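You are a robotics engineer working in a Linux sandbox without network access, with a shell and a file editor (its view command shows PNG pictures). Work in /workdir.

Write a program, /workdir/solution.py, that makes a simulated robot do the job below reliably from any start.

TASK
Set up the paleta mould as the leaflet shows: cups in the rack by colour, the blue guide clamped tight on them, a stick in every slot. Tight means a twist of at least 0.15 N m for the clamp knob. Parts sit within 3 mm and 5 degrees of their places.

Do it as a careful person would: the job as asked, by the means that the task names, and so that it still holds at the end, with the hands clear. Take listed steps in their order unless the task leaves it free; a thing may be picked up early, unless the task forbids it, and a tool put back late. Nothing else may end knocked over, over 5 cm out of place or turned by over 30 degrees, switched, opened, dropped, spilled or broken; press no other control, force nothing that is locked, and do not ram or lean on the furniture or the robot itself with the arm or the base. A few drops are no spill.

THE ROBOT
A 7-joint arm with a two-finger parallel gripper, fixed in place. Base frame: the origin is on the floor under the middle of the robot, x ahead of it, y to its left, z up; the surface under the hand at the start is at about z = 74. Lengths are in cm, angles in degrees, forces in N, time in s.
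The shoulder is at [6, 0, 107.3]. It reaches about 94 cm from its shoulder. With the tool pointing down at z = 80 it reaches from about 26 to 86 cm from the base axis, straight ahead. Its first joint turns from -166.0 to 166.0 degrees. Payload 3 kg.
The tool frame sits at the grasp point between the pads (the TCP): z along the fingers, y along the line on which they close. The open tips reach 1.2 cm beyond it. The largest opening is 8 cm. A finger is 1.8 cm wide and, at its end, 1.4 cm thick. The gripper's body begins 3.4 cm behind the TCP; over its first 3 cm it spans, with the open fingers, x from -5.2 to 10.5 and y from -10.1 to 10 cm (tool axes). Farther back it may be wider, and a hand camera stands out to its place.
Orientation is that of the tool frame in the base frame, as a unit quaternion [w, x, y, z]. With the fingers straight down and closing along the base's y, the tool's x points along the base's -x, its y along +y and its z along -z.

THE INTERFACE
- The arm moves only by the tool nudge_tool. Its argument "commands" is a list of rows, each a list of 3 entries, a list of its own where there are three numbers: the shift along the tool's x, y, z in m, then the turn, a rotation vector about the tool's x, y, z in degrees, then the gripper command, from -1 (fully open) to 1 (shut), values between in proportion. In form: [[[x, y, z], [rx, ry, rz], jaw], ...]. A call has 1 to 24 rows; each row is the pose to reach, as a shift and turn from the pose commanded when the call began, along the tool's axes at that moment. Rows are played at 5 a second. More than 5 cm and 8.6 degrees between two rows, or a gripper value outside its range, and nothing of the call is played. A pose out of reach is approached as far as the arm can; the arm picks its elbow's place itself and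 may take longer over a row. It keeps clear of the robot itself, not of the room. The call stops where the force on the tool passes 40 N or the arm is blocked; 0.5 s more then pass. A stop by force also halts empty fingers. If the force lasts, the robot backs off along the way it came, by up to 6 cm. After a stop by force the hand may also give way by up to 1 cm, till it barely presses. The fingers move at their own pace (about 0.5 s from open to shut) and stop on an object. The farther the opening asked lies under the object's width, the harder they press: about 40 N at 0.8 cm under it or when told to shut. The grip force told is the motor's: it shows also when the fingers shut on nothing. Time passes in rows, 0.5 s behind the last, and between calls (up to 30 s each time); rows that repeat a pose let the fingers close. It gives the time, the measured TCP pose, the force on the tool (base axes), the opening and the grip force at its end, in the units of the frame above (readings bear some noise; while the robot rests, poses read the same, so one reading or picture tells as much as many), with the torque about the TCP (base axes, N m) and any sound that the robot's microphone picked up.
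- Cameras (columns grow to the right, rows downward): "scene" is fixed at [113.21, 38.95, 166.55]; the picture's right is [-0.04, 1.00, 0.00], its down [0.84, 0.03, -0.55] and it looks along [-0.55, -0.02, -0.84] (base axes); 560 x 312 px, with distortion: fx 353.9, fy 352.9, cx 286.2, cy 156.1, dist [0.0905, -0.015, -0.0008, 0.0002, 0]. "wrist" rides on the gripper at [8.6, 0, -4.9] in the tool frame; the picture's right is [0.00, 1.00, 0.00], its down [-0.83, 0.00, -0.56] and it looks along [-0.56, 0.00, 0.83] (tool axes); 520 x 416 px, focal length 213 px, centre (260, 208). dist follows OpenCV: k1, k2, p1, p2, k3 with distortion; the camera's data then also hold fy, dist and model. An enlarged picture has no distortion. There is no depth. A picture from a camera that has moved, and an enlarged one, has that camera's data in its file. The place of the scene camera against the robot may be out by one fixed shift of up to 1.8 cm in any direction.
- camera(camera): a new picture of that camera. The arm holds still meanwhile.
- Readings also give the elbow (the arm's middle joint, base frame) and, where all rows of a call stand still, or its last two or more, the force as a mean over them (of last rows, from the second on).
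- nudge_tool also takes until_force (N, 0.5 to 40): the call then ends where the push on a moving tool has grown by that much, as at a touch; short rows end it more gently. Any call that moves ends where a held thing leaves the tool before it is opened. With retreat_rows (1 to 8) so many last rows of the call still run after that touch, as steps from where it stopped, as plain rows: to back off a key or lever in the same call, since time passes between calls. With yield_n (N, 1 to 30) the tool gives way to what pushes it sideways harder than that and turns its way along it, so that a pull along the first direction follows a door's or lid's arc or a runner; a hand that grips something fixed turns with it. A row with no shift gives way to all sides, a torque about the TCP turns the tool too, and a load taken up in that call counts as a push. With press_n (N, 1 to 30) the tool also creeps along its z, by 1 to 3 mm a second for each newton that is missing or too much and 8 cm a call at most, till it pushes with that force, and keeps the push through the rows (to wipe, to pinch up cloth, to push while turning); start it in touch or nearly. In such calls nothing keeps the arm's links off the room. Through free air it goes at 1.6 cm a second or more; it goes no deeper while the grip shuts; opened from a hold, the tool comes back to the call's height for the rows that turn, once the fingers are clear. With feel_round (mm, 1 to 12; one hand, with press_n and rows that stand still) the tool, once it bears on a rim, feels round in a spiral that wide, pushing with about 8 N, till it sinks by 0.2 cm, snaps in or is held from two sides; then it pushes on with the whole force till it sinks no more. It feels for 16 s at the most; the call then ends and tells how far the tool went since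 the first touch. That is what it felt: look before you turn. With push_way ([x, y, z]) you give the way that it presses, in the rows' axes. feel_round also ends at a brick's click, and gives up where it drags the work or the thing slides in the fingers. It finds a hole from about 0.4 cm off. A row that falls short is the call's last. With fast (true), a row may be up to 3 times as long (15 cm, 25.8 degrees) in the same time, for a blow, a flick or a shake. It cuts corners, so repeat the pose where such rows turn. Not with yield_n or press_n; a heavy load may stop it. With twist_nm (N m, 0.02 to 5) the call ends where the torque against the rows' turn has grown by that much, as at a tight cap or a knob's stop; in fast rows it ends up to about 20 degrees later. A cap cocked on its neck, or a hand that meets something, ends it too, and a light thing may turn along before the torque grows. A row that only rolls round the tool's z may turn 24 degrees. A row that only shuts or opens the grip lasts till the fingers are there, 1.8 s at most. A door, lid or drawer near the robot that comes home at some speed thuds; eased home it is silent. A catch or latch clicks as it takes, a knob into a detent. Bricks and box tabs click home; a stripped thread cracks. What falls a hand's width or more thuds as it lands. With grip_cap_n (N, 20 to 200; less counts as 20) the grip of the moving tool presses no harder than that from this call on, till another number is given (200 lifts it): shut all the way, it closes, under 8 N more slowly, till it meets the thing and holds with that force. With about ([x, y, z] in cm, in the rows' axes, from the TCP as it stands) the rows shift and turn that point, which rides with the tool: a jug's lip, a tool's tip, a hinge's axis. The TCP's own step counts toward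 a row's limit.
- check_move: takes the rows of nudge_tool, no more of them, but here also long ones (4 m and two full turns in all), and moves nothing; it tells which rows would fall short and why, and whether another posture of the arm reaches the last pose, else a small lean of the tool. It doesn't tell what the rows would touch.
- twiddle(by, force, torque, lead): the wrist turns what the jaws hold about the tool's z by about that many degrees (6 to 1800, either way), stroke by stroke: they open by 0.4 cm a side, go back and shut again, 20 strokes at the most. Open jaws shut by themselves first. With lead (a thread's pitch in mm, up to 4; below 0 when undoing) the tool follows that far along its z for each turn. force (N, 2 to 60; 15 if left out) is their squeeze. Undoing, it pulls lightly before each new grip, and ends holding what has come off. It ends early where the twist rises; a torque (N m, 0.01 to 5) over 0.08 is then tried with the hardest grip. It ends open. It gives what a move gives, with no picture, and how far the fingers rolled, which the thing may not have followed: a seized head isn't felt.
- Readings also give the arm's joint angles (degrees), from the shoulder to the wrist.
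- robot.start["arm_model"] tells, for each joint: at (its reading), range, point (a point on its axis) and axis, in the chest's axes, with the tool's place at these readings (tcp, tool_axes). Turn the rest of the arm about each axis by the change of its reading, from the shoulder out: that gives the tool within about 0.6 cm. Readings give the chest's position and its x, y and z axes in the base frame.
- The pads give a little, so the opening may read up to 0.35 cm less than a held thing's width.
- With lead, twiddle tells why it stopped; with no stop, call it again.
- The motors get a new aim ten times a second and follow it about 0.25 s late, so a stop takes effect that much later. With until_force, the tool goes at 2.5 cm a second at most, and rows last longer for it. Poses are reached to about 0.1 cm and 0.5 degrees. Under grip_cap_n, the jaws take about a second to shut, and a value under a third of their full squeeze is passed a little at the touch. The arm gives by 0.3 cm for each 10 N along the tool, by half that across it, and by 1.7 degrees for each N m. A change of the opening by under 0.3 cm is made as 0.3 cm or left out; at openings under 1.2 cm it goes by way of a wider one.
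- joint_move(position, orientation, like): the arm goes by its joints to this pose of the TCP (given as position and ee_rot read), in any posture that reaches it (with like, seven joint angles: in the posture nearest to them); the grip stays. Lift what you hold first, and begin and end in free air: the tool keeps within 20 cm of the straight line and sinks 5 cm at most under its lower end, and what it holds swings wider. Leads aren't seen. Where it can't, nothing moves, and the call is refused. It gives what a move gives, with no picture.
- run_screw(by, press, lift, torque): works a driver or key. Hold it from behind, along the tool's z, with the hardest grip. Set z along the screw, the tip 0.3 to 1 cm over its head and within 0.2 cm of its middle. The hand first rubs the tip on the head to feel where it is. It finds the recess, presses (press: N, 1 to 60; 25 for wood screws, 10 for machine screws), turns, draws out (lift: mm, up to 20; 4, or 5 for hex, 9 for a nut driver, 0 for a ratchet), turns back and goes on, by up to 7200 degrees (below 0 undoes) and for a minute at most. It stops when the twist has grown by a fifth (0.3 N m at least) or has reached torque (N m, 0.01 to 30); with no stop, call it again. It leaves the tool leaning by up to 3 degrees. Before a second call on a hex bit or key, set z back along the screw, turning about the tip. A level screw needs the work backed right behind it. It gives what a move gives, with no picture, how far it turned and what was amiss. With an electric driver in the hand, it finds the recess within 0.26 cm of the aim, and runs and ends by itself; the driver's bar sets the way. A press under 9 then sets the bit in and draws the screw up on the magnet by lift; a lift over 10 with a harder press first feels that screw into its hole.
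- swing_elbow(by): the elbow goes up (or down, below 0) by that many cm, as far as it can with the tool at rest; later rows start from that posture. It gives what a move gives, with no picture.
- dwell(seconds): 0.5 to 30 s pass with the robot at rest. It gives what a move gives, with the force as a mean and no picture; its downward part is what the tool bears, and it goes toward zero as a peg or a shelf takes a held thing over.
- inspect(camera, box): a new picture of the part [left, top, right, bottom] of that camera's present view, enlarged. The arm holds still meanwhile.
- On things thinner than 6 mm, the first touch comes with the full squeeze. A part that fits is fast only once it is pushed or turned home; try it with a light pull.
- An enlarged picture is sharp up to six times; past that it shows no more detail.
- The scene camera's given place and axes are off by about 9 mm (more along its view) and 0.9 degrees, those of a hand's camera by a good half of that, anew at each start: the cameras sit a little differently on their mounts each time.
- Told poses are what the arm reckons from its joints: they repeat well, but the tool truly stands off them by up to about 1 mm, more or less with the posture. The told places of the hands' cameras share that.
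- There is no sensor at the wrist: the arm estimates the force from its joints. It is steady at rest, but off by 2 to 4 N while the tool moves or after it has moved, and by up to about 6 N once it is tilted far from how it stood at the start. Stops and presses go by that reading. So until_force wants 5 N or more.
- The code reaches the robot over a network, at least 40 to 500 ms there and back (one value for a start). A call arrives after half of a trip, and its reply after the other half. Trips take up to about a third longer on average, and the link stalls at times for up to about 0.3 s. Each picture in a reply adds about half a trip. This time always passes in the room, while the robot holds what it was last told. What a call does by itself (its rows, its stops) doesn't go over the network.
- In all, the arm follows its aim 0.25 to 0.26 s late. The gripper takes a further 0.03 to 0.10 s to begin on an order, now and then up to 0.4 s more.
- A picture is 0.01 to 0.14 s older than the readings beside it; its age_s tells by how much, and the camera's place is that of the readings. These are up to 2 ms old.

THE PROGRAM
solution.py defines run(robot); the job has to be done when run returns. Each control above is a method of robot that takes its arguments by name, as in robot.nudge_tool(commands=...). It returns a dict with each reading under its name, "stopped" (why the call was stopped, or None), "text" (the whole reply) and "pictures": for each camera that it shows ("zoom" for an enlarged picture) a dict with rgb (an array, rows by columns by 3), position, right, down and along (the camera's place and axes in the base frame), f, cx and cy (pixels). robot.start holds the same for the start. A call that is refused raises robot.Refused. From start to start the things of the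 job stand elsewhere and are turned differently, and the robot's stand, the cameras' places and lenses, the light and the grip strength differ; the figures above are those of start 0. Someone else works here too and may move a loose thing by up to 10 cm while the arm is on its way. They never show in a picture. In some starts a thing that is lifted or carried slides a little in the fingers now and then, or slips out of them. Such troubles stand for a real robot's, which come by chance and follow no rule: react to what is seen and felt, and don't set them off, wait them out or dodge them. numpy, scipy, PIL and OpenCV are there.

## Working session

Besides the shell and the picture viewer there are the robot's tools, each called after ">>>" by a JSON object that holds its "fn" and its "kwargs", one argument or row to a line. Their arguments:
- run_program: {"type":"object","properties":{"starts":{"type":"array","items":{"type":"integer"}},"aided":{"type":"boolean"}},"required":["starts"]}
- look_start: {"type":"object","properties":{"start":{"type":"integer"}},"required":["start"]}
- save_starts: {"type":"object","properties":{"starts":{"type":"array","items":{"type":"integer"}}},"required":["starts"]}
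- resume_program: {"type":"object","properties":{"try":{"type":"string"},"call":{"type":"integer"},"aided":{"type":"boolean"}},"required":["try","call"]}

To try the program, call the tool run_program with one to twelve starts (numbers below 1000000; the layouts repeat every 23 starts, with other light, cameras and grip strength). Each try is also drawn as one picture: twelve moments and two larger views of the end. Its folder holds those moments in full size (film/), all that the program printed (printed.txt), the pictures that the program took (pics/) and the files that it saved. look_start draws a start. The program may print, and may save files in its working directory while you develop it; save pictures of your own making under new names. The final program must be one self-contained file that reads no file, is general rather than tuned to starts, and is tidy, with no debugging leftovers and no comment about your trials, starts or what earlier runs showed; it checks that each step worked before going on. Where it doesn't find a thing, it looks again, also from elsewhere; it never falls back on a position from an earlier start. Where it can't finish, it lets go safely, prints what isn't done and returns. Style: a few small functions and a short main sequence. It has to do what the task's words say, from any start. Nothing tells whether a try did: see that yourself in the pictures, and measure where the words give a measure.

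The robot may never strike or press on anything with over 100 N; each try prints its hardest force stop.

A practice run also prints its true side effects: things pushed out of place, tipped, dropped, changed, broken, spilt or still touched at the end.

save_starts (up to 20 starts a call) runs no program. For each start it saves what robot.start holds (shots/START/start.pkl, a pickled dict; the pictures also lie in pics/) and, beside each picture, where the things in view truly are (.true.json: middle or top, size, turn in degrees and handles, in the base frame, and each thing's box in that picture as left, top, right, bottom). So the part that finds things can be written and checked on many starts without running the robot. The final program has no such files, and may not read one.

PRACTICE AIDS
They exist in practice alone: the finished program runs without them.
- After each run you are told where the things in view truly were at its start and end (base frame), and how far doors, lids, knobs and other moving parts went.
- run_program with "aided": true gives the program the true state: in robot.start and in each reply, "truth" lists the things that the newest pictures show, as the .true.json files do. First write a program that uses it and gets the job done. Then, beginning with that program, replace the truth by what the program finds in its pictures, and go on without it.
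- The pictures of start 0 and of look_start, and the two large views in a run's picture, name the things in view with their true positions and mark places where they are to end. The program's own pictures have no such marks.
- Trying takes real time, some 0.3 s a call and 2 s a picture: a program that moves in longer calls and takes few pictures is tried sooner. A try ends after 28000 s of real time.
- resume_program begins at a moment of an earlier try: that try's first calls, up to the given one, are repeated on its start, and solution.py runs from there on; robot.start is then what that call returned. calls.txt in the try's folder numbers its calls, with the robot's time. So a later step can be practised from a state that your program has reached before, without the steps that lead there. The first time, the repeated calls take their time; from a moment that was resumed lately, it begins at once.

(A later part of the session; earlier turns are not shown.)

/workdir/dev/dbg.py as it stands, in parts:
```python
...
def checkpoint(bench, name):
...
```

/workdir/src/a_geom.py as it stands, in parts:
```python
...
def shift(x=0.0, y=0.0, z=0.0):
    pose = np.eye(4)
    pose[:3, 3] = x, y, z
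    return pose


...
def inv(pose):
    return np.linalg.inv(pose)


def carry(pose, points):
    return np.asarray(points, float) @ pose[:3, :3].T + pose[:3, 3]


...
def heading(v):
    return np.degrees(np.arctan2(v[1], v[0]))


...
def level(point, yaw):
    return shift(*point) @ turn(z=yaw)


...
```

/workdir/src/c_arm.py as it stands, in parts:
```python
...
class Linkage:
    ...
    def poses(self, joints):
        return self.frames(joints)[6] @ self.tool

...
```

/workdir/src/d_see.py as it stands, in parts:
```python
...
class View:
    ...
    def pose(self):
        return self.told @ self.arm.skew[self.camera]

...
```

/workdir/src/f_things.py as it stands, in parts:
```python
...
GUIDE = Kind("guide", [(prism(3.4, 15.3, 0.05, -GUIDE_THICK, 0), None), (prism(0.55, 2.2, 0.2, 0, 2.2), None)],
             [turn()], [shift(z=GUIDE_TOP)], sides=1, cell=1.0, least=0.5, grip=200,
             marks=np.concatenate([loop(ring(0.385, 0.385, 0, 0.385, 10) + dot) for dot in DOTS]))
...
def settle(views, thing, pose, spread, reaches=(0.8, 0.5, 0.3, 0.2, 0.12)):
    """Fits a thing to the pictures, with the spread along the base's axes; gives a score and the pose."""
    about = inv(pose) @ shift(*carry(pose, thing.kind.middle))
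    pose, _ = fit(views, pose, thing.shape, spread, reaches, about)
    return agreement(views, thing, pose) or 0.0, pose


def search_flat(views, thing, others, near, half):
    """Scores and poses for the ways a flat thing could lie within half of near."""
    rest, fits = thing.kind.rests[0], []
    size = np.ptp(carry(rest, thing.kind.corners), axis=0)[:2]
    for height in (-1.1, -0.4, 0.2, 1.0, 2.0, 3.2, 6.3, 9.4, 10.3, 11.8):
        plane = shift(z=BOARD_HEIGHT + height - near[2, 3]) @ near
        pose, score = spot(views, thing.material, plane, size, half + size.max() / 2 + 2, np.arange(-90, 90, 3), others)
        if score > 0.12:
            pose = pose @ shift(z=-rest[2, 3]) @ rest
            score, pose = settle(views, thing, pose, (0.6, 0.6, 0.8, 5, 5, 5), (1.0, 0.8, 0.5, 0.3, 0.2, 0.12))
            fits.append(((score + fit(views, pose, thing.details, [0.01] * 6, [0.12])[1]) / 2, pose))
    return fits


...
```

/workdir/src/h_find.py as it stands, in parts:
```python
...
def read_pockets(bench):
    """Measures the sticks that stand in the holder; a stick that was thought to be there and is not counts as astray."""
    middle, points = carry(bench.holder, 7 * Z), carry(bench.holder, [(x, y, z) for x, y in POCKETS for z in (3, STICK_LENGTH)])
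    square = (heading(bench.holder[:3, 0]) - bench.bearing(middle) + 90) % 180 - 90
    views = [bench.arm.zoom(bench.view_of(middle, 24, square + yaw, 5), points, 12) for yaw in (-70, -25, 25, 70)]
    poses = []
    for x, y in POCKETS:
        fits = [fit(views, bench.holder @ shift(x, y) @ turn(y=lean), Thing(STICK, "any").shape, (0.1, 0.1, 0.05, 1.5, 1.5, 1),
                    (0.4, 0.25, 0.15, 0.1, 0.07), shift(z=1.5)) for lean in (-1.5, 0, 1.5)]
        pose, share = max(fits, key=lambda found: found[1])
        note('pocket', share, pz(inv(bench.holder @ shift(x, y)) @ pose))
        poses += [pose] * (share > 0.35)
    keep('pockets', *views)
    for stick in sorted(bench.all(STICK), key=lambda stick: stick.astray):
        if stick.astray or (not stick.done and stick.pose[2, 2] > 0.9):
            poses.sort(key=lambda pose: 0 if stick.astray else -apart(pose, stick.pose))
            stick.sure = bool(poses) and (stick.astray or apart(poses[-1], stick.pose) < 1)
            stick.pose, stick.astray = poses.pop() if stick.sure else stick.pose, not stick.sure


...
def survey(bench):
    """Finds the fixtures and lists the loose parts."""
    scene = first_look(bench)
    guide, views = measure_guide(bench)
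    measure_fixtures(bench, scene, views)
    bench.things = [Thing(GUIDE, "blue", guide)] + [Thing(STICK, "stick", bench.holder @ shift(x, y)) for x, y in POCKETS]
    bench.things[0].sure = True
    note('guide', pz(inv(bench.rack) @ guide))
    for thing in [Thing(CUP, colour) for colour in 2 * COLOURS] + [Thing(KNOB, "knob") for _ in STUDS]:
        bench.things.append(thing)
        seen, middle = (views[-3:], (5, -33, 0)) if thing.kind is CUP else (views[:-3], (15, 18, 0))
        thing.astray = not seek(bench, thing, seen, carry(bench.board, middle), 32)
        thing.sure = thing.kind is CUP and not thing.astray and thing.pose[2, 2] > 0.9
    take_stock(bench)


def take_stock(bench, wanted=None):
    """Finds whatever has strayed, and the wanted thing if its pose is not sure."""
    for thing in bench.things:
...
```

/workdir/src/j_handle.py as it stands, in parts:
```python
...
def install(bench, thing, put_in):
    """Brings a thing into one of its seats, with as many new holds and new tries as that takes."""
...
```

```bash
cd /workdir && cat src/j_handle.py src/k_steps.py; cat dev/dbg.py dev/t7.py dev/t6.py dev/mk
```

```text
# ---------------------------------------------------------------- picking up and setting down

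def close_up(bench, thing, view=None):
    """An enlarged picture of a thing from where the hand is."""
    view = view or bench.arm.look()
    pose = bench.arm.pose @ thing.in_hand if thing is bench.held else thing.pose
    return bench.arm.zoom(view, carry(pose, thing.kind.corners), 22)


def check_round(bench, thing):
    """Looks at a thing and its neighbours once more, and fails if one of them has moved."""
    view = bench.arm.look()
    for other in bench.all(CUP) + bench.all(KNOB):
        if not other.done and other is not thing and other.pose is not None and np.linalg.norm(other.middle - thing.middle) < 16:
            score = agreement([view], other, other.pose)
            if score is not None and score < 0.3 and not bench.hidden(view, other):
                note('BYSTANDER', other.name, score)
                other.astray = True
    close = close_up(bench, thing, view)
    score, pose = settle([close], thing, thing.pose, (0.7, 0.7, 0.03, 0, 0, 10))
    keep('hovers', close)
    note('hover', thing.name, round(score, 2), pz(inv(thing.pose) @ pose))
    if score < thing.kind.least:
        thing.astray = True
    else:
        thing.pose = pose
    if any(other.astray for other in bench.things):
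        raise Trouble("something has moved")


def holding(bench):
    return bench.held is not None and bench.arm.width > max(bench.hold.width - 1.2, bench.hold.width / 3)


def check_load(bench):
    """Measures how the held thing sits in the fingers."""
    arm, thing = bench.arm, bench.held
    if not holding(bench):
        raise Trouble(f"the {thing.name} is not in the hand")
    if thing.kind is STICK:
        return
    view, fits = close_up(bench, thing), []
    for slide, swing, reach in ((0, 0, 0.3), (0, 0, 0.7), (0.9, 0, 0.7), (0, 12, 0.7), (0, -12, 0.7), (1.8, 0, 0.7), (0, 28, 0.7), (0, -28, 0.7)):
        guess = shift(z=-slide) @ arm.pose @ turn(y=swing) @ thing.in_hand
        pose, share = fit([view], guess, thing.shape, (0.5, 0.03, 0.5, 1, 6, 1), (reach, 0.35, 0.22, 0.15, 0.1), inv(guess) @ arm.pose)
        fits.append((share, agreement([view], thing, pose) or 0.0, pose))
        share, score, pose = max(fits, key=lambda found: found[0] + 0.4 * found[1])
        if len(fits) > 1 and score > thing.kind.least and share > 0.45:
            break
    keep('loads', view)
    note('load', thing.name, score, share, pz(inv(arm.pose) @ pose @ inv(thing.in_hand)), arm.width)
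    if score < thing.kind.least - 0.15:
        raise Trouble(f"the {thing.name} sits askew in the hand")
    thing.in_hand = inv(arm.pose) @ pose


def height_over(thing, tool):
    """How far the tool has to rise for its fingertips to be well over the thing."""
    return max(carry(thing.pose, thing.kind.corners)[:, 2].max() - tool[2, 3], 0) + 3.5


def descend(arm, tool, force, beyond=0.12):
    """Goes straight down to a pose and a little beyond, slowly at the end, till a touch; gives how far short it ended."""
    start, near = shift(z=max(arm.pose[2, 3] - tool[2, 3] - 0.3, 0.5)) @ tool, shift(z=0.5) @ tool
    arm.line(start)
    way = between(start, near, 0.5) + between(near, shift(z=-beyond) @ tool, 0.11)
    stop = arm.follow(way + way[-1:], until_force=force)
    note('lower', bool(stop), pz(inv(tool) @ arm.pose), arm.force)
    return arm.pose[2, 3] - tool[2, 3]


def pick_up(bench, thing, step):
    arm, hold = bench.arm, step.hold
    thing.pose = step.tool @ inv(hold.pose)
    arm.jaws(hold.width + 2 * MARGIN)
    bench.travel(shift(z=height_over(thing, step.tool)) @ step.tool)
    if thing.kind is not STICK or hold.drop:
        check_round(bench, thing)
    tool, thing.sure = thing.pose @ hold.pose, False
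    if descend(arm, tool, 8, 0.3) > 0.5 if hold.drop else descend(arm, tool, 12, 0) > 0.4:
        raise Trouble(f"the fingers met something at the {thing.name}")
    arm.jaws(0, grip_cap_n=thing.kind.grip)
    note('grip', arm.width, pz(inv(tool) @ arm.pose))
    bench.held, bench.hold = thing, hold
    thing.in_hand = inv(shift(z=arm.pose[2, 3] - tool[2, 3]) @ tool) @ thing.pose
    if not holding(bench) or arm.width > hold.width + 0.8:
        bench.held = None
        raise Trouble(f"the {thing.name} was missed")
    arm.rise(3.5, 1.0)
    check_load(bench)


def bring_over(bench, pose, height):
    """Carries the held thing to a height over the pose and measures the hold there; gives the like pose it chose."""
    pose = easiest(bench, [pose])
    if pose is None:
        raise Trouble(f"the {bench.held.name} sits badly in the hand")
    bench.travel(shift(z=height) @ pose @ inv(bench.held.in_hand))
    check_load(bench)
    return pose


def lower(bench, pose, force=9):
    """Lowers the held thing straight onto a pose; gives how far short it ended."""
    short = descend(bench.arm, pose @ inv(bench.held.in_hand), force)
    if not holding(bench):
        raise Trouble(f"the {bench.held.name} slipped out")
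    return short


def let_go(bench):
    arm, thing = bench.arm, bench.held
    thing.pose, bench.held = arm.pose @ thing.in_hand, None
    arm.jaws(arm.width + 2 * MARGIN + 0.1)
    arm.rise(height_over(thing, arm.pose), 2.0)


def set_down(bench, pose):
    thing = bench.held
    pose = bring_over(bench, pose, 3)
    lower(bench, pose)
    let_go(bench)
    score, thing.pose = settle([close_up(bench, thing)], thing, pose, (0.7, 0.7, 0.03, 0, 0, 10))
    note('down', round(score, 2), pz(inv(pose) @ thing.pose))
    thing.sure = thing.kind is CUP and score > 0.85


def put_aside(bench):
    """Sets the held thing down on a free spot, in whatever way it can."""
    thing = bench.held
    pose = easiest(bench, stops_for(bench, thing, high=False))
    if pose is None:
        spot = free_spot(bench, thing)
        pose = downward(spot, bench.bearing(spot)) @ thing.in_hand
        pose = shift(z=max(spot[2] - carry(pose, thing.kind.corners)[:, 2].min(), 1.4)) @ pose
    bench.travel(shift(z=4) @ pose @ inv(thing.in_hand))
    lower(bench, shift(z=-0.5) @ pose)
    let_go(bench)


def recover(bench):
    """Frees the hand after a step that went wrong."""
    arm, thing = bench.arm, bench.held
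    if holding(bench):
        try:
            put_aside(bench)
        except Trouble:
            if holding(bench):
                raise
    if bench.held:
        thing.pose, thing.astray, bench.held = arm.pose @ thing.in_hand, True, None
        thing.pose = shift(z=min(ground(bench.obstacles(thing), thing.middle) + 2 - thing.middle[2], 0)) @ thing.pose
        for other in bench.all(CUP) + bench.all(KNOB):
            other.sure = False
    elif arm.opening < 1:
        arm.jaws(arm.width + 2 * MARGIN)
    if arm.pose[2, 3] < BOARD_HEIGHT + 16:
        arm.rise(4)


def sits(bench, thing, seat):
    """Whether a thing is home in that seat."""
    offset, middle = inv(bench.rack @ seat) @ thing.pose, thing.seated.kind.middle
    miss = carry(offset, middle) - middle
    return np.abs(miss).max() < 0.4 and miss[2] < 0.2 and angle(offset[:3, 2], Z) < 5


def seats_for(bench, thing):
    """The free seats in which a thing belongs."""
    return [seat for seat in bench.free_seats(thing)
            if thing.kind is not CUP or seat[1, 3] == COLUMNS[COLOURS.index(thing.material)]]


def install(bench, thing, put_in):
    """Brings a thing into one of its seats, with as many new holds and new tries as that takes."""
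    reason = f"the {thing.name} could not be brought to its place"
    for _ in range(14):
        try:
            take_stock(bench, thing)
            seats = seats_for(bench, thing)
            thing.seat = next((seat for seat in seats if sits(bench, thing, seat)), None)
            if thing.done:
                return
            step = plan(bench, thing, seats) or plan_fetch(bench, thing)
            note('plan', thing.name, round(step.cost, 2), pz(inv(bench.rack) @ thing.pose), 'hold', pz(step.hold.pose), step.hold.width, 'stop', step.stop is None or pz(inv(bench.rack) @ step.stop))
            pick_up(bench, thing, step)
            if step.seat is not None:
                put_in(bench, step.seat)
            elif step.stop is not None:
                set_down(bench, step.stop)
            else:
                put_aside(bench)
        except Trouble as trouble:
            reason = str(trouble)
            note('TROUBLE', reason, pz(inv(bench.rack) @ bench.arm.pose), bench.arm.width)
            recover(bench)
    raise Trouble(reason)


# ---------------------------------------------------------------- the leaflet's steps

def approach(bench, seat, height, spots=()):
    """Carries the held thing over a seat and measures hold and rack there; gives the seat, turned as suits the hand."""
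    seat = inv(bench.rack) @ bring_over(bench, bench.rack @ seat, height)
    if not sight_rack(bench, spots):
        measure_rack(bench)
        seat = inv(bench.rack) @ bring_over(bench, bench.rack @ seat, height)
    return seat


def feed(bench, seat, slack, step):
    """Lowers the held thing into a seat, trying round about where it catches."""
    for dx, dy in ((0, 0), (0, 0), (1, 0), (-1, 0), (0, 1), (0, -1), (1, 1), (-1, -1), (1, -1), (-1, 1)):
        if lower(bench, bench.rack @ seat @ shift(dx * step, dy * step)) < slack:
            return
        bench.arm.rise(1.5)
        check_load(bench)
        sight_rack(bench)
    give_up(bench)


def give_up(bench):
    """Ends a try at a seat; the next one starts with the rack measured anew."""
    measure_rack(bench)
    raise Trouble(f"the {bench.held.name} would not go into its place")


def release(bench, seat):
    """Lets go at a seat and measures how the thing sits there."""
    thing = bench.held
    let_go(bench)
    shown, view = thing.seated, bench.arm.look()
    view = bench.arm.zoom(view, carry(bench.rack @ seat, shown.kind.corners), 22)
    score, thing.pose = settle([view], shown, bench.rack @ seat, (0.15, 0.15, 0.4, 1, 1, 2), (0.5, 0.3, 0.2, 0.12))
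    thing.sure = score > thing.kind.least and sits(bench, thing, seat)
    keep('placed', view)
    note('seated', thing.name, thing.sure, round(score, 2), pz(inv(bench.rack @ seat) @ thing.pose))


def seat_cup(bench, seat):
    seat = approach(bench, seat, 10)
    feed(bench, seat, 1.0, 0.3)
    release(bench, seat)


def fill_rack(bench):
    """Puts in the cups, the easiest first."""
    while not all(cup.done for cup in bench.all(CUP)):
        cups = [cup for cup in bench.all(CUP) if not cup.done]
        steps = [plan(bench, cup, seats_for(bench, cup), direct=True) for cup in cups]
        install(bench, cups[np.argmin([step.cost if step else 99 for step in steps])], seat_cup)
    checkpoint(bench, 'cups')


def seat_guide(bench, seat):
    seat = approach(bench, seat, 13, [outline(5, 1.1, BLOCK_TOP, 0, y) for y in STUDS])
    bench.arm.line(shift(z=3.2) @ bench.rack @ seat @ inv(bench.held.in_hand))
    check_load(bench)
    feed(bench, seat, 0.3, 0.15)
    release(bench, seat)


def fit_guide(bench):
    install(bench, bench.all(GUIDE)[0], seat_guide)
    checkpoint(bench, 'guide')


def seat_knob(bench, seat):
    """Sets the knob on a stud; where it catches on the stud's end, the hand feels round for the hole."""
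    arm, knob = bench.arm, bench.held
    spots = [outline(3.4, 3.0, GUIDE_TOP, 0, 0.85 * seat[1, 3])]
    seat = approach(bench, seat, 2.5, spots)
    for spiral in (2, 2, 3, 4):
        goal = bench.rack @ seat
        if lower(bench, goal, 6) > 0.35:
            arm.follow([arm.pose] * 3, press_n=8, feel_round=spiral, push_way=(-arm.pose[2, :3]).tolist())
            note('felt', pz(inv(goal) @ arm.pose @ knob.in_hand))
        if holding(bench) and (arm.pose @ knob.in_hand)[2, 3] - goal[2, 3] < 0.35:
            return release(bench, seat)
        arm.rise(1.8)
        check_load(bench)
        sight_rack(bench, spots)
    give_up(bench)


def knob_height(bench, knob):
    """How far over the guide the knob stands on its stud."""
    view, down = close_up(bench, knob), bench.rack @ shift(z=GUIDE_TOP - THREAD_START) @ knob.seat
    fits = [fit([view], shift(z=z) @ down, knob.shape, (0.03, 0.03, 0.4, 0, 0, 0), (0.3, 0.2, 0.1)) for z in (0, 0.3, 0.6)]
    knob.pose, share = max(fits, key=lambda found: found[1])
    keep('knobs', view)
    note('knob height', knob.pose[2, 3] - down[2, 3], share)
    return knob.pose[2, 3] - down[2, 3]


def screw(arm, by):
    """Turns what is between the fingers along the thread; True once the twist has reached that of a tight knob."""
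    reply = arm.note(arm.robot.twiddle(by=by, lead=np.sign(by) * 1.0, torque=KNOB_TWIST * (1 if by > 0 else 2)))
    arm.opening = arm.width
    note('twiddle', reply['stopped'], reply['fingers rolled'], arm.pose[:3, 3], arm.joints)
    return "torque asked for" in (reply["stopped"] or "")


def tighten(bench, knob):
    """Screws a knob down till it is tight and bears on the guide; one that binds higher up is eased and tried again."""
    arm = bench.arm
    for _ in range(4):
        arm.jaws(2.8 + 2 * MARGIN)
        for _ in range(2):
            bench.travel(downward(knob.middle + 5 * Z, bench.bearing(knob.middle)))
            if sight_rack(bench):
                break
            measure_rack(bench)
        top = (*carry(bench.rack, knob.seat[:3, 3])[:2], knob.pose[2, 3] + 1.65)
        if apart(arm.pose, shift(*top)) < 6 and descend(arm, downward(top, bench.bearing(knob.middle)), 12, 0) < 0.4:
            tight = any(screw(arm, 1080) for _ in range(4))
            if tight and knob_height(bench, knob) < 0.25:
                arm.rise(5)
                return
            if tight:
                screw(arm, -360)
        arm.rise(5)
    raise Trouble("a knob would not screw down tight")


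def clamp_guide(bench):
    for knob in bench.all(KNOB):
        install(bench, knob, seat_knob)
        tighten(bench, knob)
    checkpoint(bench, 'knobs')


def find_tip(view, in_hand):
    """The held stick's pose, by where its wood ends against the guide."""
    pose = view.tool @ in_hand
    end = carry(in_hand, STICK.corners[view.project(carry(pose, STICK.corners))[:, 1].argmin()]) * (1, 0, 1)
    swings = np.arange(-30, 30.1, 0.25)
    wood = view.sample(view.tint("wood"), np.array([carry(view.tool @ turn(y=swing), end) for swing in swings]))
    drop = np.correlate(np.pad(wood, 16, "edge"), np.r_[np.full(16, 1 / 16), 0, np.full(6, -1 / 6), np.zeros(10)])
    pose = view.tool @ turn(y=swings[(drop - 0.01 * np.abs(swings)).argmax()]) @ in_hand
    return fit([view], pose, lambda view, pose: [(silhouette(view, pose, STICK.corners), "warm")],
               (0.1, 0.1, 0.1, 1, 1, 0.3), (0.3, 0.2, 0.12, 0.08), inv(pose) @ view.tool)


def sight_stick(bench, slot):
    """Measures the held stick's tip and the slot under it in the same picture."""
    arm, stick = bench.arm, bench.held
    check_load(bench)
    points = np.concatenate([carry(bench.rack @ slot, ring(3, 3, 0, 0)), carry(arm.pose @ stick.in_hand, [-4 * Z, 5 * Z])])
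    view = arm.zoom(arm.look(), points)
    rack, marked = fit([view], bench.rack, covered_rack_shape, (0.15, 0.15, 0, 0, 0, 0.1), (0.3, 0.15, 0.1))
    pose, share = find_tip(view, stick.in_hand)
    note('sight stick', marked, pz(inv(bench.rack) @ rack)[:2], share, pz(inv(stick.in_hand) @ inv(arm.pose) @ pose), 'tip', carry(inv(rack @ slot), pose[:3, 3]))
    keep('tips', view)
    bench.move_rack(rack)
    stick.in_hand = inv(arm.pose) @ pose


def seat_stick(bench, seat):
    arm, stick, drop = bench.arm, bench.held, bench.hold.drop
    seat = shift(z=-drop) @ approach(bench, shift(z=drop) @ seat, GUIDE_TOP - STICK_SEAT - drop + 2)
    slot = shift(z=GUIDE_TOP - STICK_SEAT) @ seat
    for dx in 0.08 * np.array([0, 0, 1, -1, 2, -2, 3, -3, 4, -4, 5, -5]):
        for _ in range(4):
            sight_stick(bench, slot)
            miss = carry(inv(bench.rack @ slot @ shift(dx)) @ arm.pose, stick.in_hand[:3, 3])
            if abs(miss[0]) < 0.04 and abs(miss[1]) < 0.15 and miss[2] < 1.2:
                break
            arm.line(bench.rack @ slot @ shift(dx, 0, 0.8) @ inv(stick.in_hand))
        if lower(bench, bench.rack @ seat @ shift(dx, 0, drop), 6) < 1.5:
            return release(bench, seat)
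        arm.rise(1)
    give_up(bench)


def set_sticks(bench):
    for stick in bench.all(STICK):
        if not stick.done:
            install(bench, stick, seat_stick)


def pz(P): return np.r_[P[:3,3],rotvec(P)].round(2)
OUT, START, LOG, BLOB = [], [], {}, None
def note(*a):
    if OUT:
        print('[%d]' % OUT[1].n, *[round(float(x), 2) if isinstance(x, (float, np.floating)) else x for x in a], file=OUT[0], flush=True)
def keep(name, *views):
    LOG.setdefault(name, []).extend(dict({k: x for k, x in v.__dict__.items() if k not in ('arm', 'tints')}, n=OUT[1].n, held=(B[0].held.kind.name, B[0].held.material, B[0].held.in_hand) if B[0].held else None) for v in views)

ROUTINE = ('stopped', 't', 'position', 'force', 'mean force', 'wrist_torque', 'width', 'grip_force', 'fingers rolled', 'strokes', 'pictures', 'text', 'truth', 'chest', 'elbow', 'joint', 'ee_rot', 'taken', 'stops so far')
class Counted:
    def __init__(self, robot): self.r, self.n, self.truth, self.truths, self.joints = robot, 0, None, [(0, robot.start.get('truth') or [])], []
    def __getattr__(self, k):
        f = getattr(self.r, k)
        if not callable(f) or k == 'Refused': return f
        def g(**kw):
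            self.n += 1
            r = f(**kw)
            if r.get('truth') and k in ('inspect', 'camera'): self.truth = r['truth']; self.truths.append((self.n, r['truth']))
            if 'joint angles' in r: self.joints.append((self.n, k, r['t'], r['position'], r['joint angles'], r['elbow'], r['width']))
            extra = {x: r[x] for x in r if not x.startswith(ROUTINE) and 'times; it has' not in x and not (k == 'swing_elbow' and 'out of reach' in x)}
            stop = r.get('stopped')
            if extra or (stop and 'as was asked' not in stop and 'twist at' not in stop): note('  !', k, 't=%.1f' % r.get('t', 0), stop and stop[:90], str(extra)[:200], r.get('position'), r.get('joint angles'), r.get('width'))
            return r
        return g

def dump(bench):
    import pickle
    arm = bench.arm
    pickle.dump(dict(LOG, truths=OUT[1].truths, joints=OUT[1].joints, skew=arm.skew, gain=arm.gain, mounts=arm.mounts, rack=bench.rack, board=getattr(bench, 'board', None), leaflet=bench.leaflet, holder=bench.holder,
                     things=[(t.kind.name, t.material, t.pose, t.done) for t in bench.things]), open('log.pkl', 'wb'))

B = []
def debug_run(robot, job):
    import traceback, time, resource
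    np.set_printoptions(suppress=True, linewidth=200, precision=2)
    robot = Counted(robot)
    OUT[:] = [open('out.txt', 'w'), robot]
    START[:] = [robot.start]
    LOG.clear()
    bench = restore(robot, BLOB) if BLOB and robot.start.get('t', 1) > 0 else Bench(robot)
    B[:] = [bench]
    try:
        job(bench)
        note('END cpu', time.process_time(), 'MB', resource.getrusage(resource.RUSAGE_SELF).ru_maxrss // 1024)
    except Exception as e:
        note(traceback.format_exc())
        print('EXC', repr(e)[:150])
    finally:
        dump(bench)

def checkpoint(bench, name):
    import pickle
    arm = bench.arm
    pickle.dump(dict(n=OUT[1].n, start={k: v for k, v in START[0].items() if k != 'pictures'},
                     arm={k: v for k, v in arm.__dict__.items() if k not in ('robot', 'linkage')},
                     bench={k: v for k, v in bench.__dict__.items() if k not in ('arm', 'things', 'views', 'log', 'held', 'hold')},
                     things=[dict(t.__dict__, kind=t.kind.name) for t in bench.things]), open(name + '.cp', 'wb'))
    note('CHECKPOINT', name)

def restore(robot, blob):
    import pickle, base64
    D = pickle.loads(base64.b64decode(blob))
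    START[:] = [D['start']]
    kinds = {k.name: k for k in (CUP, KNOB, GUIDE, STICK)}
    arm = Arm.__new__(Arm); arm.__dict__.update(D['arm']); arm.robot = robot; arm.linkage = Linkage(D['start'])
    bench = Bench.__new__(Bench); bench.board = D['bench']['rack']; bench.__dict__.update(D['bench']); bench.arm, bench.held, bench.hold, bench.views = arm, None, None, []
    bench.things = []
    for d in D['things']:
        t = Thing(kinds[d['kind']], d['material']); old = d.pop('done', None); t.__dict__.update(d, kind=kinds[d['kind']]); bench.things.append(t)
        if t.kind is STICK: t.material = 'stick'
        if old: t.seat = min(t.kind.seats, key=lambda s: apart(bench.rack @ s, t.pose))
    robot.n = D['n']
    return bench

def job(bench):
    if not bench.things:
        survey(bench)
    fill_rack(bench)
    if not bench.things[0].done: fit_guide(bench)
    if not all(t.done for t in bench.all(KNOB)): clamp_guide(bench)
    set_sticks(bench)
    bench.arm.rise(12)

def run(robot):
    debug_run(robot, job)

def job(bench):
    arm = bench.arm
    arm.note(arm.robot.dwell(seconds=0.5))
    arm.opening = 0
    stick = bench.all(STICK)[0]
    bench.held, bench.hold, stick.in_hand, stick.sure = stick, STICK.holds[0], inv(STICK.holds[0].pose), False
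    arm.width = 0
    note(arm.width, pz(inv(bench.rack) @ arm.pose))
    recover(bench)
    stick.pose = bench.rack @ shift(-8, -10, 1) @ turn(y=90)
    other = bench.all(STICK)[1]; other.seat = STICK.seats[3]; other.pose = bench.rack @ other.seat
    install(bench, stick, seat_stick)
    bench.all(STICK)[2].sure = False
    install(bench, bench.all(STICK)[2], seat_stick)

def run(robot):
    debug_run(robot, job)
#!/bin/sh
# usage: mk job [checkpoint file]
cd /workdir && cat src/[a-y]_*.py dev/dbg.py dev/$1.py > solution.py
if [ -n "$2" ]; then echo "BLOB = '$(base64 -w0 $2)'" >> solution.py; python3 -c "import pickle;print('call',pickle.load(open('$2','rb'))['n'])"; fi
python3 -c "import solution"
```

```bash
cd /workdir && ls -la --time-style=full-iso runs/ | tail -22 | awk '{print $6,$7,$9}' | cut -c1-60; ls -la --time-style=full-iso runs/021_start6 | awk '{print $7,$5,$9}' | cut -c1-8,19-; cat dev/lib.py | head -60; cat dev/o25.py
```

```text
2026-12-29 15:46:32.459375664 012_start1
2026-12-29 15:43:10.167365993 012_start2
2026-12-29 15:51:39.287390332 013_start1
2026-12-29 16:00:49.259416624 014_start1
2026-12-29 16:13:44.207453671 015_start1
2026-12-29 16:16:21.143461174 016_start1
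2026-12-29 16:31:09.523503644 017_start1
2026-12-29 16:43:56.703540320 018_start1
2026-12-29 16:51:56.495563257 019_start1
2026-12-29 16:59:03.375583665 020_start1
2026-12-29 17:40:36.631702858 021_start10
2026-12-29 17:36:54.387692233 021_start2
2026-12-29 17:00:47.839588659 021_start3
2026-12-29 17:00:36.279588106 021_start4
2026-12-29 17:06:27.515604897 021_start5
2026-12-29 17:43:56.767712426 021_start6
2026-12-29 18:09:47.047786539 022_start6
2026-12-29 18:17:14.967807952 023_start6
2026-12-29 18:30:35.191846208 024_start1
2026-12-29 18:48:02.499896276 025_start1
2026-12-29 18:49:54.915901650 026_start1
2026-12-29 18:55:02.099916335 027_start1
  
17:43:56 4096 .
18:51:48 4096 ..
00:00:00 13411 calls.txt
17:06:38 17838 cups.cp
17:43:56 4096 film
00:00:00 1691390 film.png
17:17:00 18797 guide.cp
17:36:05 24556 knobs.cp
17:43:23 64350191 log.pkl
17:43:23 84401 out.txt
17:43:21 20480 pics
17:00:47 0 printed.txt
17:00:47 74115 solution.py
17:36:21 25282 sticks.cp
import glob, pickle, json, sys, numpy as np, cv2
np.set_printoptions(suppress=True,linewidth=170,precision=2)
for f in sorted(glob.glob('/workdir/src/[a-y]_*.py')): exec(compile(open(f).read(),f,'exec'))
sys.path.insert(0,'/workdir/dev')
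import shots
class Still:
    def __init__(s,n): s.start=shots.start(n)
def true_rack(n):
    o,U,V=shots.board(n); return level(o+[0,0,75.2],heading(V))
def draw(im,view,pose,edges,c=(255,0,255),k=1):
    for e in (view.project(carry(pose,edges))+.5)*k-.5:
        if np.abs(e).max()<5000: cv2.line(im,tuple((e[0]*16).astype(int)),tuple((e[1]*16).astype(int)),c,1,cv2.LINE_AA,4)
def big(view,k=1): return cv2.resize(view.rgb,None,fx=k,fy=k,interpolation=cv2.INTER_CUBIC if k>=1 else cv2.INTER_AREA)
def save(ims,cols,name='a'):
    h=max(i.shape[0] for i in ims); w=max(i.shape[1] for i in ims)
    ims=[np.pad(i,((0,h-i.shape[0]),(0,w-i.shape[1]),(0,0))) for i in ims]
    while len(ims)%cols: ims.append(np.zeros_like(ims[0]))
    cv2.imwrite(f'/workdir/v/{name}.png',np.vstack([np.hstack(ims[i:i+cols]) for i in range(0,len(ims),cols)])[...,::-1])
def pz(P): return np.r_[P[:3,3],rotvec(P)].round(2)
def note(*a): print(*a)
def load(path):
    L=pickle.load(open(path,'rb'))
    class A: pass
    arm=A(); arm.skew=L['skew']; arm.gain=L['gain']; arm.mounts=L['mounts']
    def mk(d):
        v=View.__new__(View); v.__dict__.update(d); v.arm=arm; v.tints={}; return v
    for k,x in list(L.items()):
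        if isinstance(x,list) and x and isinstance(x[0],dict) and 'rgb' in x[0]: L[k]=[mk(d) for d in x]
    L['arm']=arm
    return L
def pics(run,arm,pat='*_wrist'):
    """Views from a try's pics folder (tool pose from the mount)."""
    out=[]
    mount=np.mean(arm.mounts,0); mount[:3,:3]=Rotation.from_matrix(mount[:3,:3]).as_matrix()
    for f in sorted(glob.glob(f'/workdir/runs/{run}/pics/{pat}.json')):
        p=json.load(open(f)); p=p.get('camera',p) if isinstance(p.get('camera'),dict) else p
        p['rgb']=cv2.imread(f[:-4]+'png')[...,::-1].copy()
        arm.pose=camera_pose(p)@inv(mount); arm.width=getattr(arm,'width',2.5)
        v=View(arm,'scene' if 'scene' in f else 'wrist',p); v.name=f.split('/')[-1][:-5]; out.append(v)
    return out
def keep(*a): pass
import sys,re; sys.path.insert(0,'/workdir/dev')
from lib import *
def bench_of(run,start):
    L=load(f'runs/{run}/log.pkl'); b=Bench(Still(start)); b.rack,b.leaflet,b.holder=L['rack'],L['leaflet'],L['holder']; b.board=L['rack'] if L.get('board') is None else L['board']
    K={k.name:k for k in (CUP,KNOB,GUIDE,STICK)}
    for k,m,p,d in L['things']:
        t=Thing(K[k],m,p); b.things.append(t)
        if d: t.seat=min(t.kind.seats,key=lambda s:apart(b.rack@s,p))
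    return b,L
if __name__=='__main__':
    b,L=bench_of('026_start1',1); t=b.all(STICK)[0]; print(pz(inv(b.rack)@b.leaflet))
    boxes=b.obstacles(t)
    for h in STICK.holds[9:]:
        tools=np.array([t.pose@l@h.pose for l in STICK.likes]); tools=tools[tools[:,2,2]<-.4]
        j,ok=b.arm.linkage.solve(tools)
        per=np.array([clearance([bx],tools,hand_balls(2.3)) for bx in boxes])
        print(round(13.2-h.drop,1),round(angle(h.pose[:3,2],-Z)),per.min(0),per.argmin(0),ok,b.arm.linkage.clearance(boxes,j))
```

```bash
cd /workdir && python3 - <<'E'
import re
def sub(f,a,b):
    s=open(f).read(); assert a in s,(f,a); open(f,'w').write(s.replace(a,b,1))
sub('src/h_find.py',"        poses += [pose] * (share > 0.35)\n","        if share > 0.35:\n            poses.append(pose)\n")
sub('src/f_things.py','''    """Fits a thing to the pictures, with the spread along the base's axes; gives a score and the pose."""
    about = inv(pose) @ shift(*carry(pose, thing.kind.middle))''','''    """Fits a thing to the pictures, with the spread along level axes (x along a lying thing); gives a score and the pose."""
    about = inv(pose) @ level(carry(pose, thing.kind.middle), heading(pose[:3, 2]))''')
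sub('src/f_things.py','''(0.6, 0.6, 0.8, 5, 5, 5), (1.0''','''(0.6, 0.6, 0.8, 5 * (thing.kind is GUIDE), 5, 5), (1.0''')
sub('src/h_find.py','''    take_stock(bench)


def take_stock''','''    take_stock(bench)
    checkpoint(bench, 'survey')


def take_stock''')
sub('src/k_steps.py','''            install(bench, stick, seat_stick)
''','''            install(bench, stick, seat_stick)
    checkpoint(bench, 'sticks')
''')
E
dev/mk t7 && echo ok
```

```text
ok
```

>>> {"fn": "run_program", "kwargs": {
  "starts": [12,14,20],
  "aided": true
}}

```text
start 12: the program ran to its end; ended at 1200 s after 623 calls; force stops 0; side effects: none; picture: runs/028_start12/film.png
truly, at the start (base frame, cm): red paleta cup middle [60.5, -18.5, 79.6], turned 90.0 degrees; paleta stick middle [62.3, 32.5, 80.9], turned 90.0 degrees; red paleta cup middle [71.7, -37.9, 75.1], turned -2.0 degrees; paleta stick middle [56.3, 32.5, 80.9], turned 90.0 degrees; yellow paleta cup middle [53.3, -13.5, 79.6], turned 122.0 degrees; paleta stick middle [62.3, 36.7, 80.9], turned 90.0 degrees; yellow paleta cup middle [75.7, -16.2, 79.6], turned -148.0 degrees; paleta stick middle [56.3, 36.7, 80.9], turned 90.0 degrees; green paleta cup middle [76.5, -22.7, 79.6], turned -176.0 degrees; paleta stick middle [62.3, 40.9, 80.9], turned 90.0 degrees; green paleta cup middle [48.3, -29.1, 79.6], turned -106.0 degrees; paleta stick middle [56.3, 40.9, 80.9], turned 90.0 degrees; purple paleta cup middle [65.7, -12.0, 79.6], turned -66.0 degrees; paleta stick middle [62.3, 45.1, 80.9], turned 90.0 degrees; purple paleta cup middle [57.9, -26.3, 79.6], turned 75.0 degrees; paleta stick middle [56.3, 45.1, 80.9], turned 90.0 degrees
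truly, at the end (base frame, cm): red paleta cup middle [59.5, -0.4, 80.1], turned 90.0 degrees; paleta stick middle [62.3, 32.5, 80.9], turned 90.0 degrees; yellow paleta cup middle [59.5, 5.8, 80.1], turned -90.0 degrees; paleta stick middle [62.3, 36.7, 80.9], turned 90.0 degrees; paleta stick middle [56.3, 36.7, 80.9], turned 90.0 degrees; paleta stick middle [62.3, 40.9, 80.9], turned 90.0 degrees; green paleta cup middle [59.5, 12.0, 80.1], turned -90.0 degrees; paleta stick middle [56.3, 40.9, 80.9], turned 90.0 degrees; paleta stick middle [62.3, 45.1, 80.9], turned 90.0 degrees; paleta stick middle [56.3, 45.1, 80.9], turned 90.0 degrees; stick guide middle [57.0, 8.9, 86.1], turned 90.0 degrees; clamp knob middle [80.2, 34.8, 75.2], turned 95.0 degrees; clamp knob middle [56.9, -5.2, 86.4], turned -35.0 degrees; paleta work board middle [62.5, 9.0, 76.1], turned 90.0 degrees; paleta rack middle [57.0, 9.0, 81.0], turned 90.0 degrees
EXC Trouble('something has moved')

start 14: the program ran to its end; ended at 1624 s after 1047 calls; force stops 1, the hardest at 40 N; side effects: none; picture: runs/028_start14/film.png
truly, at the start (base frame, cm): red paleta cup middle [33.5, 60.5, 79.6], turned -180.0 degrees; paleta stick middle [-17.5, 62.3, 80.9], turned -180.0 degrees; red paleta cup middle [44.3, 69.7, 79.6], turned 37.0 degrees; paleta stick middle [-17.5, 56.3, 80.9], turned -180.0 degrees; yellow paleta cup middle [25.5, 53.0, 79.6], turned -180.0 degrees; paleta stick middle [-21.7, 62.3, 80.9], turned -180.0 degrees; yellow paleta cup middle [25.6, 75.4, 79.6], turned -145.0 degrees; green paleta cup middle [38.6, 76.1, 79.6], turned -22.0 degrees; paleta stick middle [-25.9, 62.3, 80.9], turned -180.0 degrees; green paleta cup middle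 [47.4, 52.0, 78.4], turned 94.0 degrees; purple paleta cup middle [25.5, 60.5, 79.6], turned -180.0 degrees; paleta stick middle [-30.1, 62.3, 80.9], turned -180.0 degrees; purple paleta cup middle [54.4, 62.7, 75.1], turned -99.0 degrees; stick guide middle [6.0, 71.0, 77.9], turned -180.0 degrees; clamp knob middle [12.2, 80.8, 75.3], turned -1.0 degrees; clamp knob middle [-13.8, 73.4, 76.2], turned -126.0 degrees
truly, at the end (base frame, cm): red paleta cup middle [15.3, 59.6, 80.1], turned -180.0 degrees; paleta stick middle [-3.3, 59.7, 81.8], turned 180.0 degrees; red paleta cup middle [15.3, 54.4, 80.1], turned -180.0 degrees; paleta stick middle [-3.3, 54.4, 81.8], turned 179.0 degrees; yellow paleta cup middle [9.1, 54.3, 80.1], turned -180.0 degrees; yellow paleta cup middle [9.0, 59.6, 80.1], turned 0.0 degrees; paleta stick middle [15.3, 54.3, 81.8], turned 179.0 degrees; green paleta cup middle [2.9, 59.6, 80.1], turned -179.0 degrees; paleta stick middle [9.1, 54.3, 81.8], turned 180.0 degrees; green paleta cup middle [2.9, 54.4, 80.1], turned -180.0 degrees; paleta stick middle [9.1, 59.6, 81.8], turned 180.0 degrees; purple paleta cup middle [-3.3, 54.4, 80.1], turned -180.0 degrees; paleta stick middle [3.1, 54.4, 81.8], turned 0.0 degrees; purple paleta cup middle [-3.4, 59.6, 80.1], turned -180.0 degrees; paleta stick middle [2.9, 59.6, 81.8], turned 180.0 degrees; stick guide middle [6.1, 57.0, 86.1], turned 180.0 degrees

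start 20: the program ran to its end; ended at 886 s after 486 calls; force stops 0; side effects: none; picture: runs/028_start20/film.png
truly, at the start (base frame, cm): red paleta cup middle [69.3, 13.8, 79.6], turned -46.0 degrees; paleta stick middle [38.8, 56.5, 80.9], turned 135.0 degrees; red paleta cup middle [85.7, 24.9, 79.6], turned -136.0 degrees; paleta stick middle [34.6, 52.2, 80.9], turned 135.0 degrees; yellow paleta cup middle [61.0, 15.6, 79.6], turned 132.0 degrees; paleta stick middle [35.8, 59.4, 80.9], turned 135.0 degrees; yellow paleta cup middle [73.2, 30.0, 79.6], turned 135.0 degrees; paleta stick middle [31.6, 55.2, 80.9], turned 135.0 degrees; green paleta cup middle [81.7, 28.2, 79.6], turned 14.0 degrees; paleta stick middle [32.9, 62.4, 80.9], turned 135.0 degrees; green paleta cup middle [69.9, 4.4, 79.6], turned -141.0 degrees; paleta stick middle [28.6, 58.2, 80.9], turned 135.0 degrees; purple paleta cup middle [67.9, 24.7, 79.6], turned 135.0 degrees; paleta stick middle [29.9, 65.4, 80.9], turned 135.0 degrees; purple paleta cup middle [80.7, 11.4, 79.6], turned -132.0 degrees; paleta stick middle [25.6, 61.1, 80.9], turned 135.0 degrees
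truly, at the end (base frame, cm): red paleta cup middle [60.0, 31.2, 80.1], turned 135.0 degrees; paleta stick middle [38.8, 56.4, 80.9], turned 135.0 degrees; paleta stick middle [34.6, 52.2, 80.9], turned 135.0 degrees; yellow paleta cup middle [55.7, 35.6, 80.1], turned -45.0 degrees; paleta stick middle [35.8, 59.4, 80.9], turned 135.0 degrees; paleta stick middle [31.6, 55.2, 80.9], turned 135.0 degrees; paleta stick middle [32.9, 62.4, 80.9], turned 135.0 degrees; green paleta cup middle [51.3, 40.0, 80.1], turned -45.0 degrees; paleta stick middle [28.6, 58.1, 80.9], turned 135.0 degrees; purple paleta cup middle [46.9, 44.4, 80.1], turned -45.0 degrees; paleta stick middle [29.9, 65.4, 80.9], turned 135.0 degrees; paleta stick middle [25.6, 61.1, 80.9], turned 135.0 degrees; stick guide middle [51.5, 36.1, 86.1], turned 135.0 degrees; clamp knob middle [61.7, 26.0, 86.4], turned -85.0 degrees; clamp knob middle [51.4, 73.0, 75.0], turned -75.0 degrees; paleta work board middle [55.5, 39.9, 76.1], turned 135.0 degrees
EXC Trouble('no clear way for the arm')
```

```bash
cd /workdir; for s in 12 14 20; do echo == $s; grep -nE "TROUBLE|  !|BYST|CHECK|RACK|END|Trouble" runs/028_start$s/out.txt | cut -c1-230 | head -40; done
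```

```text
== 12
13:[26] CHECKPOINT survey
66:[166]   ! nudge_tool t=300.6 stopped in row 5: the held thing left the tool; the commanded pose is now the measured one {} [53.37, -13.55, 87.08] [1.2, 11.4, -16.6, 138.6, 6.8, 31.1, 37.5] 0.0
67:[166] TROUBLE the yellow cup is not in the hand [  -3.58  -22.48   11.88  -87.36 -156.72   -0.36] 0.0
116:[325] CHECKPOINT cups
127:[351] CHECKPOINT guide
137:[382]   ! nudge_tool t=673.2 stopped in row 3: it sank and bears again, or is held from two sides; the commanded pose i {} [56.94, -5.27, 87.59] [-5.4, 11.6, -0.6, 138.2, 3.6, 25.9, -24.2] 2.76
149:[411] TROUBLE something has moved [ 23.13  25.88   4.43   4.89 165.02  -1.02] 4.11
153:[427] TROUBLE something has moved [ 23.13  25.84   4.41   6.79 165.05  -1.33] 4.11
157:[443] TROUBLE something has moved [ 23.2   25.83   4.49   6.92 164.99  -0.9 ] 4.11
161:[459] TROUBLE something has moved [ 23.04  25.87   4.48   2.75 164.93  -0.34] 4.11
165:[475] TROUBLE something has moved [ 23.18  25.84   4.41   2.3  164.9   -0.27] 4.11
169:[491] TROUBLE something has moved [ 23.18  25.98   4.47   4.95 164.49  -0.45] 4.11
173:[507] TROUBLE something has moved [ 23.1   25.78   4.46   4.79 164.76  -0.73] 4.11
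177:[523] TROUBLE something has moved [ 23.13  25.92   4.55   2.27 165.32   0.04] 4.11
181:[540] TROUBLE something has moved [ 23.06  25.85   4.45  -1.07 165.26   0.34] 4.11
185:[556] TROUBLE something has moved [ 23.09  25.8    4.4    2.43 165.14  -0.15] 4.11
189:[573] TROUBLE something has moved [ 23.09  25.95   4.45   3.43 165.03  -0.52] 4.11
193:[589] TROUBLE something has moved [ 23.12  25.95   4.48   5.98 165.04  -0.43] 4.11
197:[606] TROUBLE something has moved [ 23.12  25.87   4.47  -0.55 165.02  -0.16] 4.11
201:[622] TROUBLE something has moved [ 23.09  25.82   4.42   2.59 165.24  -0.44] 4.11
213:    raise Trouble(reason)
214:<run_path>.Trouble: something has moved
== 14
13:[30] CHECKPOINT survey
66:[185] RACK 0.58 [ 0.08 -0.03  0.    0.    0.   -0.34]
98:[260] RACK 0.57 [ 0.04 -0.03  0.    0.    0.   -0.17]
99:[260] TROUBLE the red cup would not go into its place [   6.09    0.08   24.69   -0.15 -157.86   -0.17] 2.42
158:[451]   ! nudge_tool t=585.1 stopped in row 4: the force on the tool passed its limit at 40 N (the readings are from af {} [2.54, 59.36, 89.71] [90.9, 21.3, 2.3, 117.3, 0.3, 41.7, 92.4] 2.42
183:[507] RACK 0.55 [0.05 0.05 0.   0.   0.   0.24]
184:[507] TROUBLE the green cup would not go into its place [   5.98    0.14   24.75    0.22 -158.34    0.51] 2.42
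224:[611] RACK 0.56 [0.07 0.02 0.   0.   0.   0.48]
225:[611] TROUBLE the green cup would not go into its place [   6.01    0.08   24.57    0.36 -157.93    0.38] 2.42
249:[675] CHECKPOINT cups
260:[700] CHECKPOINT guide
270:[731]   ! nudge_tool t=888.4 stopped in row 3: it sank and bears again, or is held from two sides; the commanded pose i {} [-8.23, 57.02, 87.54] [115.2, 23.1, -11.3, 119.0, 7.2, 38.7, -20.5] 2.76
297:[810]   ! nudge_tool t=1135.3 stopped in row 3: it sank and bears again, or is held from two sides; the commanded pose i {} [20.28, 56.81, 87.79] [43.1, 23.0, 33.2, 128.1, 70.0, 16.4, -114.2] 2.64
304:[822]   ! twiddle t=1291.6 the arm has no room for the strokes {} [20.22, 56.97, 87.35] [132.2, 41.6, -59.5, 116.7, 48.8, 49.9, 119.1] 2.83
306:[823]   ! twiddle t=1309.3 the arm has no room for the strokes {} [20.22, 56.97, 87.35] [132.2, 41.6, -59.5, 116.7, 48.8, 49.9, 119.0] 2.83
308:[824]   ! nudge_tool t=1310.6 None {'out of reach, approached as far as the arm can': "row 1 (row 1: the arm would meet the robot's body; short by 2.5 cm and 0.0 degrees)"} [20.22, 56.97, 87.35] [132.2, 41.6, -59.5, 116.7, 48.
309:[826]   ! nudge_tool t=1312.8 None {'out of reach, approached as far as the arm can': "row 1 (row 1: the arm would meet the robot's body; short by 2.0 cm and 0.0 degrees)"} [20.22, 56.97, 87.35] [132.2, 41.6, -59.5, 116.7, 48.
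314:[836] CHECKPOINT knobs
392:[1046] CHECKPOINT sticks
393:[1047] END cpu 79.07 MB 370
== 20
16:[69] CHECKPOINT survey
76:[241]   ! nudge_tool t=398.9 stopped in row 5: the held thing left the tool; the commanded pose is now the measured one {} [81.48, 28.24, 96.83] [23.2, 48.4, -3.8, 63.9, 1.4, 56.1, 6.5] 1.27
77:[241] TROUBLE a move was stopped: stopped in row 5: the held thing left the tool; the commanded pose is now the measured one [ 15.72 -26.53  21.63  45.22 162.33  -4.94] 1.27
132:[391] CHECKPOINT cups
143:[416] CHECKPOINT guide
162:[472] TROUBLE no clear way for the arm [ 22.44  17.37  14.73 -94.86 141.05  10.26] 4.16
164:[474] TROUBLE no clear way for the arm [ 22.39  17.36  18.75 -94.86 141.05  10.26] 4.16
166:[475] TROUBLE no clear way for the arm [ 22.39  17.36  18.75 -94.86 141.05  10.26] 4.16
168:[476] TROUBLE no clear way for the arm [ 22.39  17.36  18.75 -94.86 141.05  10.26] 4.16
170:[477] TROUBLE no clear way for the arm [ 22.39  17.36  18.75 -94.86 141.05  10.26] 4.16
172:[478] TROUBLE no clear way for the arm [ 22.39  17.36  18.75 -94.86 141.05  10.26] 4.16
174:[479] TROUBLE no clear way for the arm [ 22.39  17.36  18.75 -94.86 141.05  10.26] 4.16
176:[480] TROUBLE no clear way for the arm [ 22.39  17.36  18.75 -94.86 141.05  10.26] 4.16
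178:[481] TROUBLE no clear way for the arm [ 22.39  17.36  18.75 -94.86 141.05  10.26] 4.16
180:[482] TROUBLE no clear way for the arm [ 22.39  17.36  18.75 -94.86 141.05  10.26] 4.16
182:[483] TROUBLE no clear way for the arm [ 22.39  17.36  18.75 -94.86 141.05  10.26] 4.16
184:[484] TROUBLE no clear way for the arm [ 22.39  17.36  18.75 -94.86 141.05  10.26] 4.16
186:[485] TROUBLE no clear way for the arm [ 22.39  17.36  18.75 -94.86 141.05  10.26] 4.16
188:[486] TROUBLE no clear way for the arm [ 22.39  17.36  18.75 -94.86 141.05  10.26] 4.16
200:    raise Trouble(reason)
201:<run_path>.Trouble: no clear way for the arm
```

```bash
cd /workdir && sed -n '128,156p' runs/028_start12/out.txt | cut -c1-220; cat dev/o6.py; python3 dev/o6.py runs/028_start12 "L['hovers'][-1:]+L['located'][-3:]+L['around'][-2:]" 3 0.8
```

```text
[361] seek knob 7 0.91 [19.86 19.88  0.01  0.    0.   -0.41]
[361] plan knob 0.6 [19.86 19.88  0.01  0.    0.   -0.41] hold [ -0.     0.     1.65   0.   180.     0.  ] 2.8 stop [  0.   -14.2   10.75   0.     0.     0.  ]
[366] hover knob 0.89 [-0.04  0.04  0.    0.    0.   -0.81]
[368] lower False [-0.01 -0.04 -0.04  0.    0.    0.04] [ 1.  -0.6  0.3]
[369] grip 2.79 [ 0.04 -0.   -0.02  0.    0.    0.04]
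[372] load knob 0.93 0.48 [ 0.11  0.01 -0.09  0.01  3.85 -0.  ] 2.79
[377] load knob 0.84 0.4 [-0.    0.01 -0.02  0.06  0.42  0.01] 2.79
[379] sight 0.87 [-0.01 -0.03  0.19]
[381] lower True [-0.06  0.   -0.9   0.31 -0.21 -0.04] [ 0.3 -0.3  1.4]
[382]   ! nudge_tool t=673.2 stopped in row 3: it sank and bears again, or is held from two sides; the commanded pose i {} [56.94, -5.27, 87.59] [-5.4, 11.6, -0.6, 138.2, 3.6, 25.9, -24.2] 2.76
[382] felt [-0.13  0.13  0.07 -0.33 -0.32  0.01]
[386] seated knob True 0.89 [-0.06  0.13  0.08 -0.13 -0.16  0.01]
[389] sight 0.93 [0.02 0.01 0.12]
[391] lower False [-0.04 -0.03  0.02  0.44 -0.37  0.08] [ 0.7 -1.1  0.8]
[392] twiddle None 1040.0 [57.01 -5.22 87.39] [ 49.1  22.2 -53.2 133.8  31.4  36.3 118.6]
[393] twiddle None 900.0 [56.91 -5.25 87.19] [ 49.2  22.5 -53.2 133.9  32.3  36.  118.7]
[394] twiddle the twist at the wrist rose to the torque asked for 223.0 [56.99 -5.22 87.11] [ 12.6  13.9 -17.8 135.3   8.6  31.4 -40.2]
[396] knob height -0.03 0.27
[406] seek knob 7 0.85 [23.32 25.93 -1.13  0.    0.   -3.53]
[406] plan knob 2.4 [23.32 25.93 -1.13  0.    0.   -3.53] hold [ -0.16   0.     1.98   0.   165.     0.  ] 2.8 stop [ 0.   14.2  10.75  0.    0.    0.  ]
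[411] hover knob 0.52 [ 0.24 -0.07  0.   -0.   -0.   -1.27]
[411] TROUBLE something has moved [ 23.13  25.88   4.43   4.89 165.02  -1.02] 4.11
[422] seek knob 7 0.85 [23.32 25.92 -1.12  0.    0.   -4.54]
[422] plan knob 2.52 [23.32 25.92 -1.12  0.    0.   -4.54] hold [ -0.16   0.     1.98   0.   165.     0.  ] 2.8 stop [ 0.   14.2  10.75  0.    0.    0.  ]
[427] hover knob 0.52 [ 0.18 -0.07 -0.   -0.   -0.   -1.79]
[427] TROUBLE something has moved [ 23.13  25.84   4.41   6.79 165.05  -1.33] 4.11
[438] seek knob 7 0.83 [23.32 25.91 -1.13  0.    0.   -4.75]
[438] plan knob 2.56 [23.32 25.91 -1.13  0.    0.   -4.75] hold [ -0.16   0.     1.98   0.   165.     0.  ] 2.8 stop [ 0.   14.2  10.75  0.    0.    0.  ]
[443] hover knob 0.52 [ 0.23 -0.06  0.    0.    0.   -1.28]
import sys; sys.path.insert(0,'/workdir/dev')
from lib import *
L=load(sys.argv[1]+'/log.pkl')
vs=eval(sys.argv[2]); k=float(sys.argv[4]) if len(sys.argv)>4 else 1
save([big(v,k) for v in vs],int(sys.argv[3]))
```

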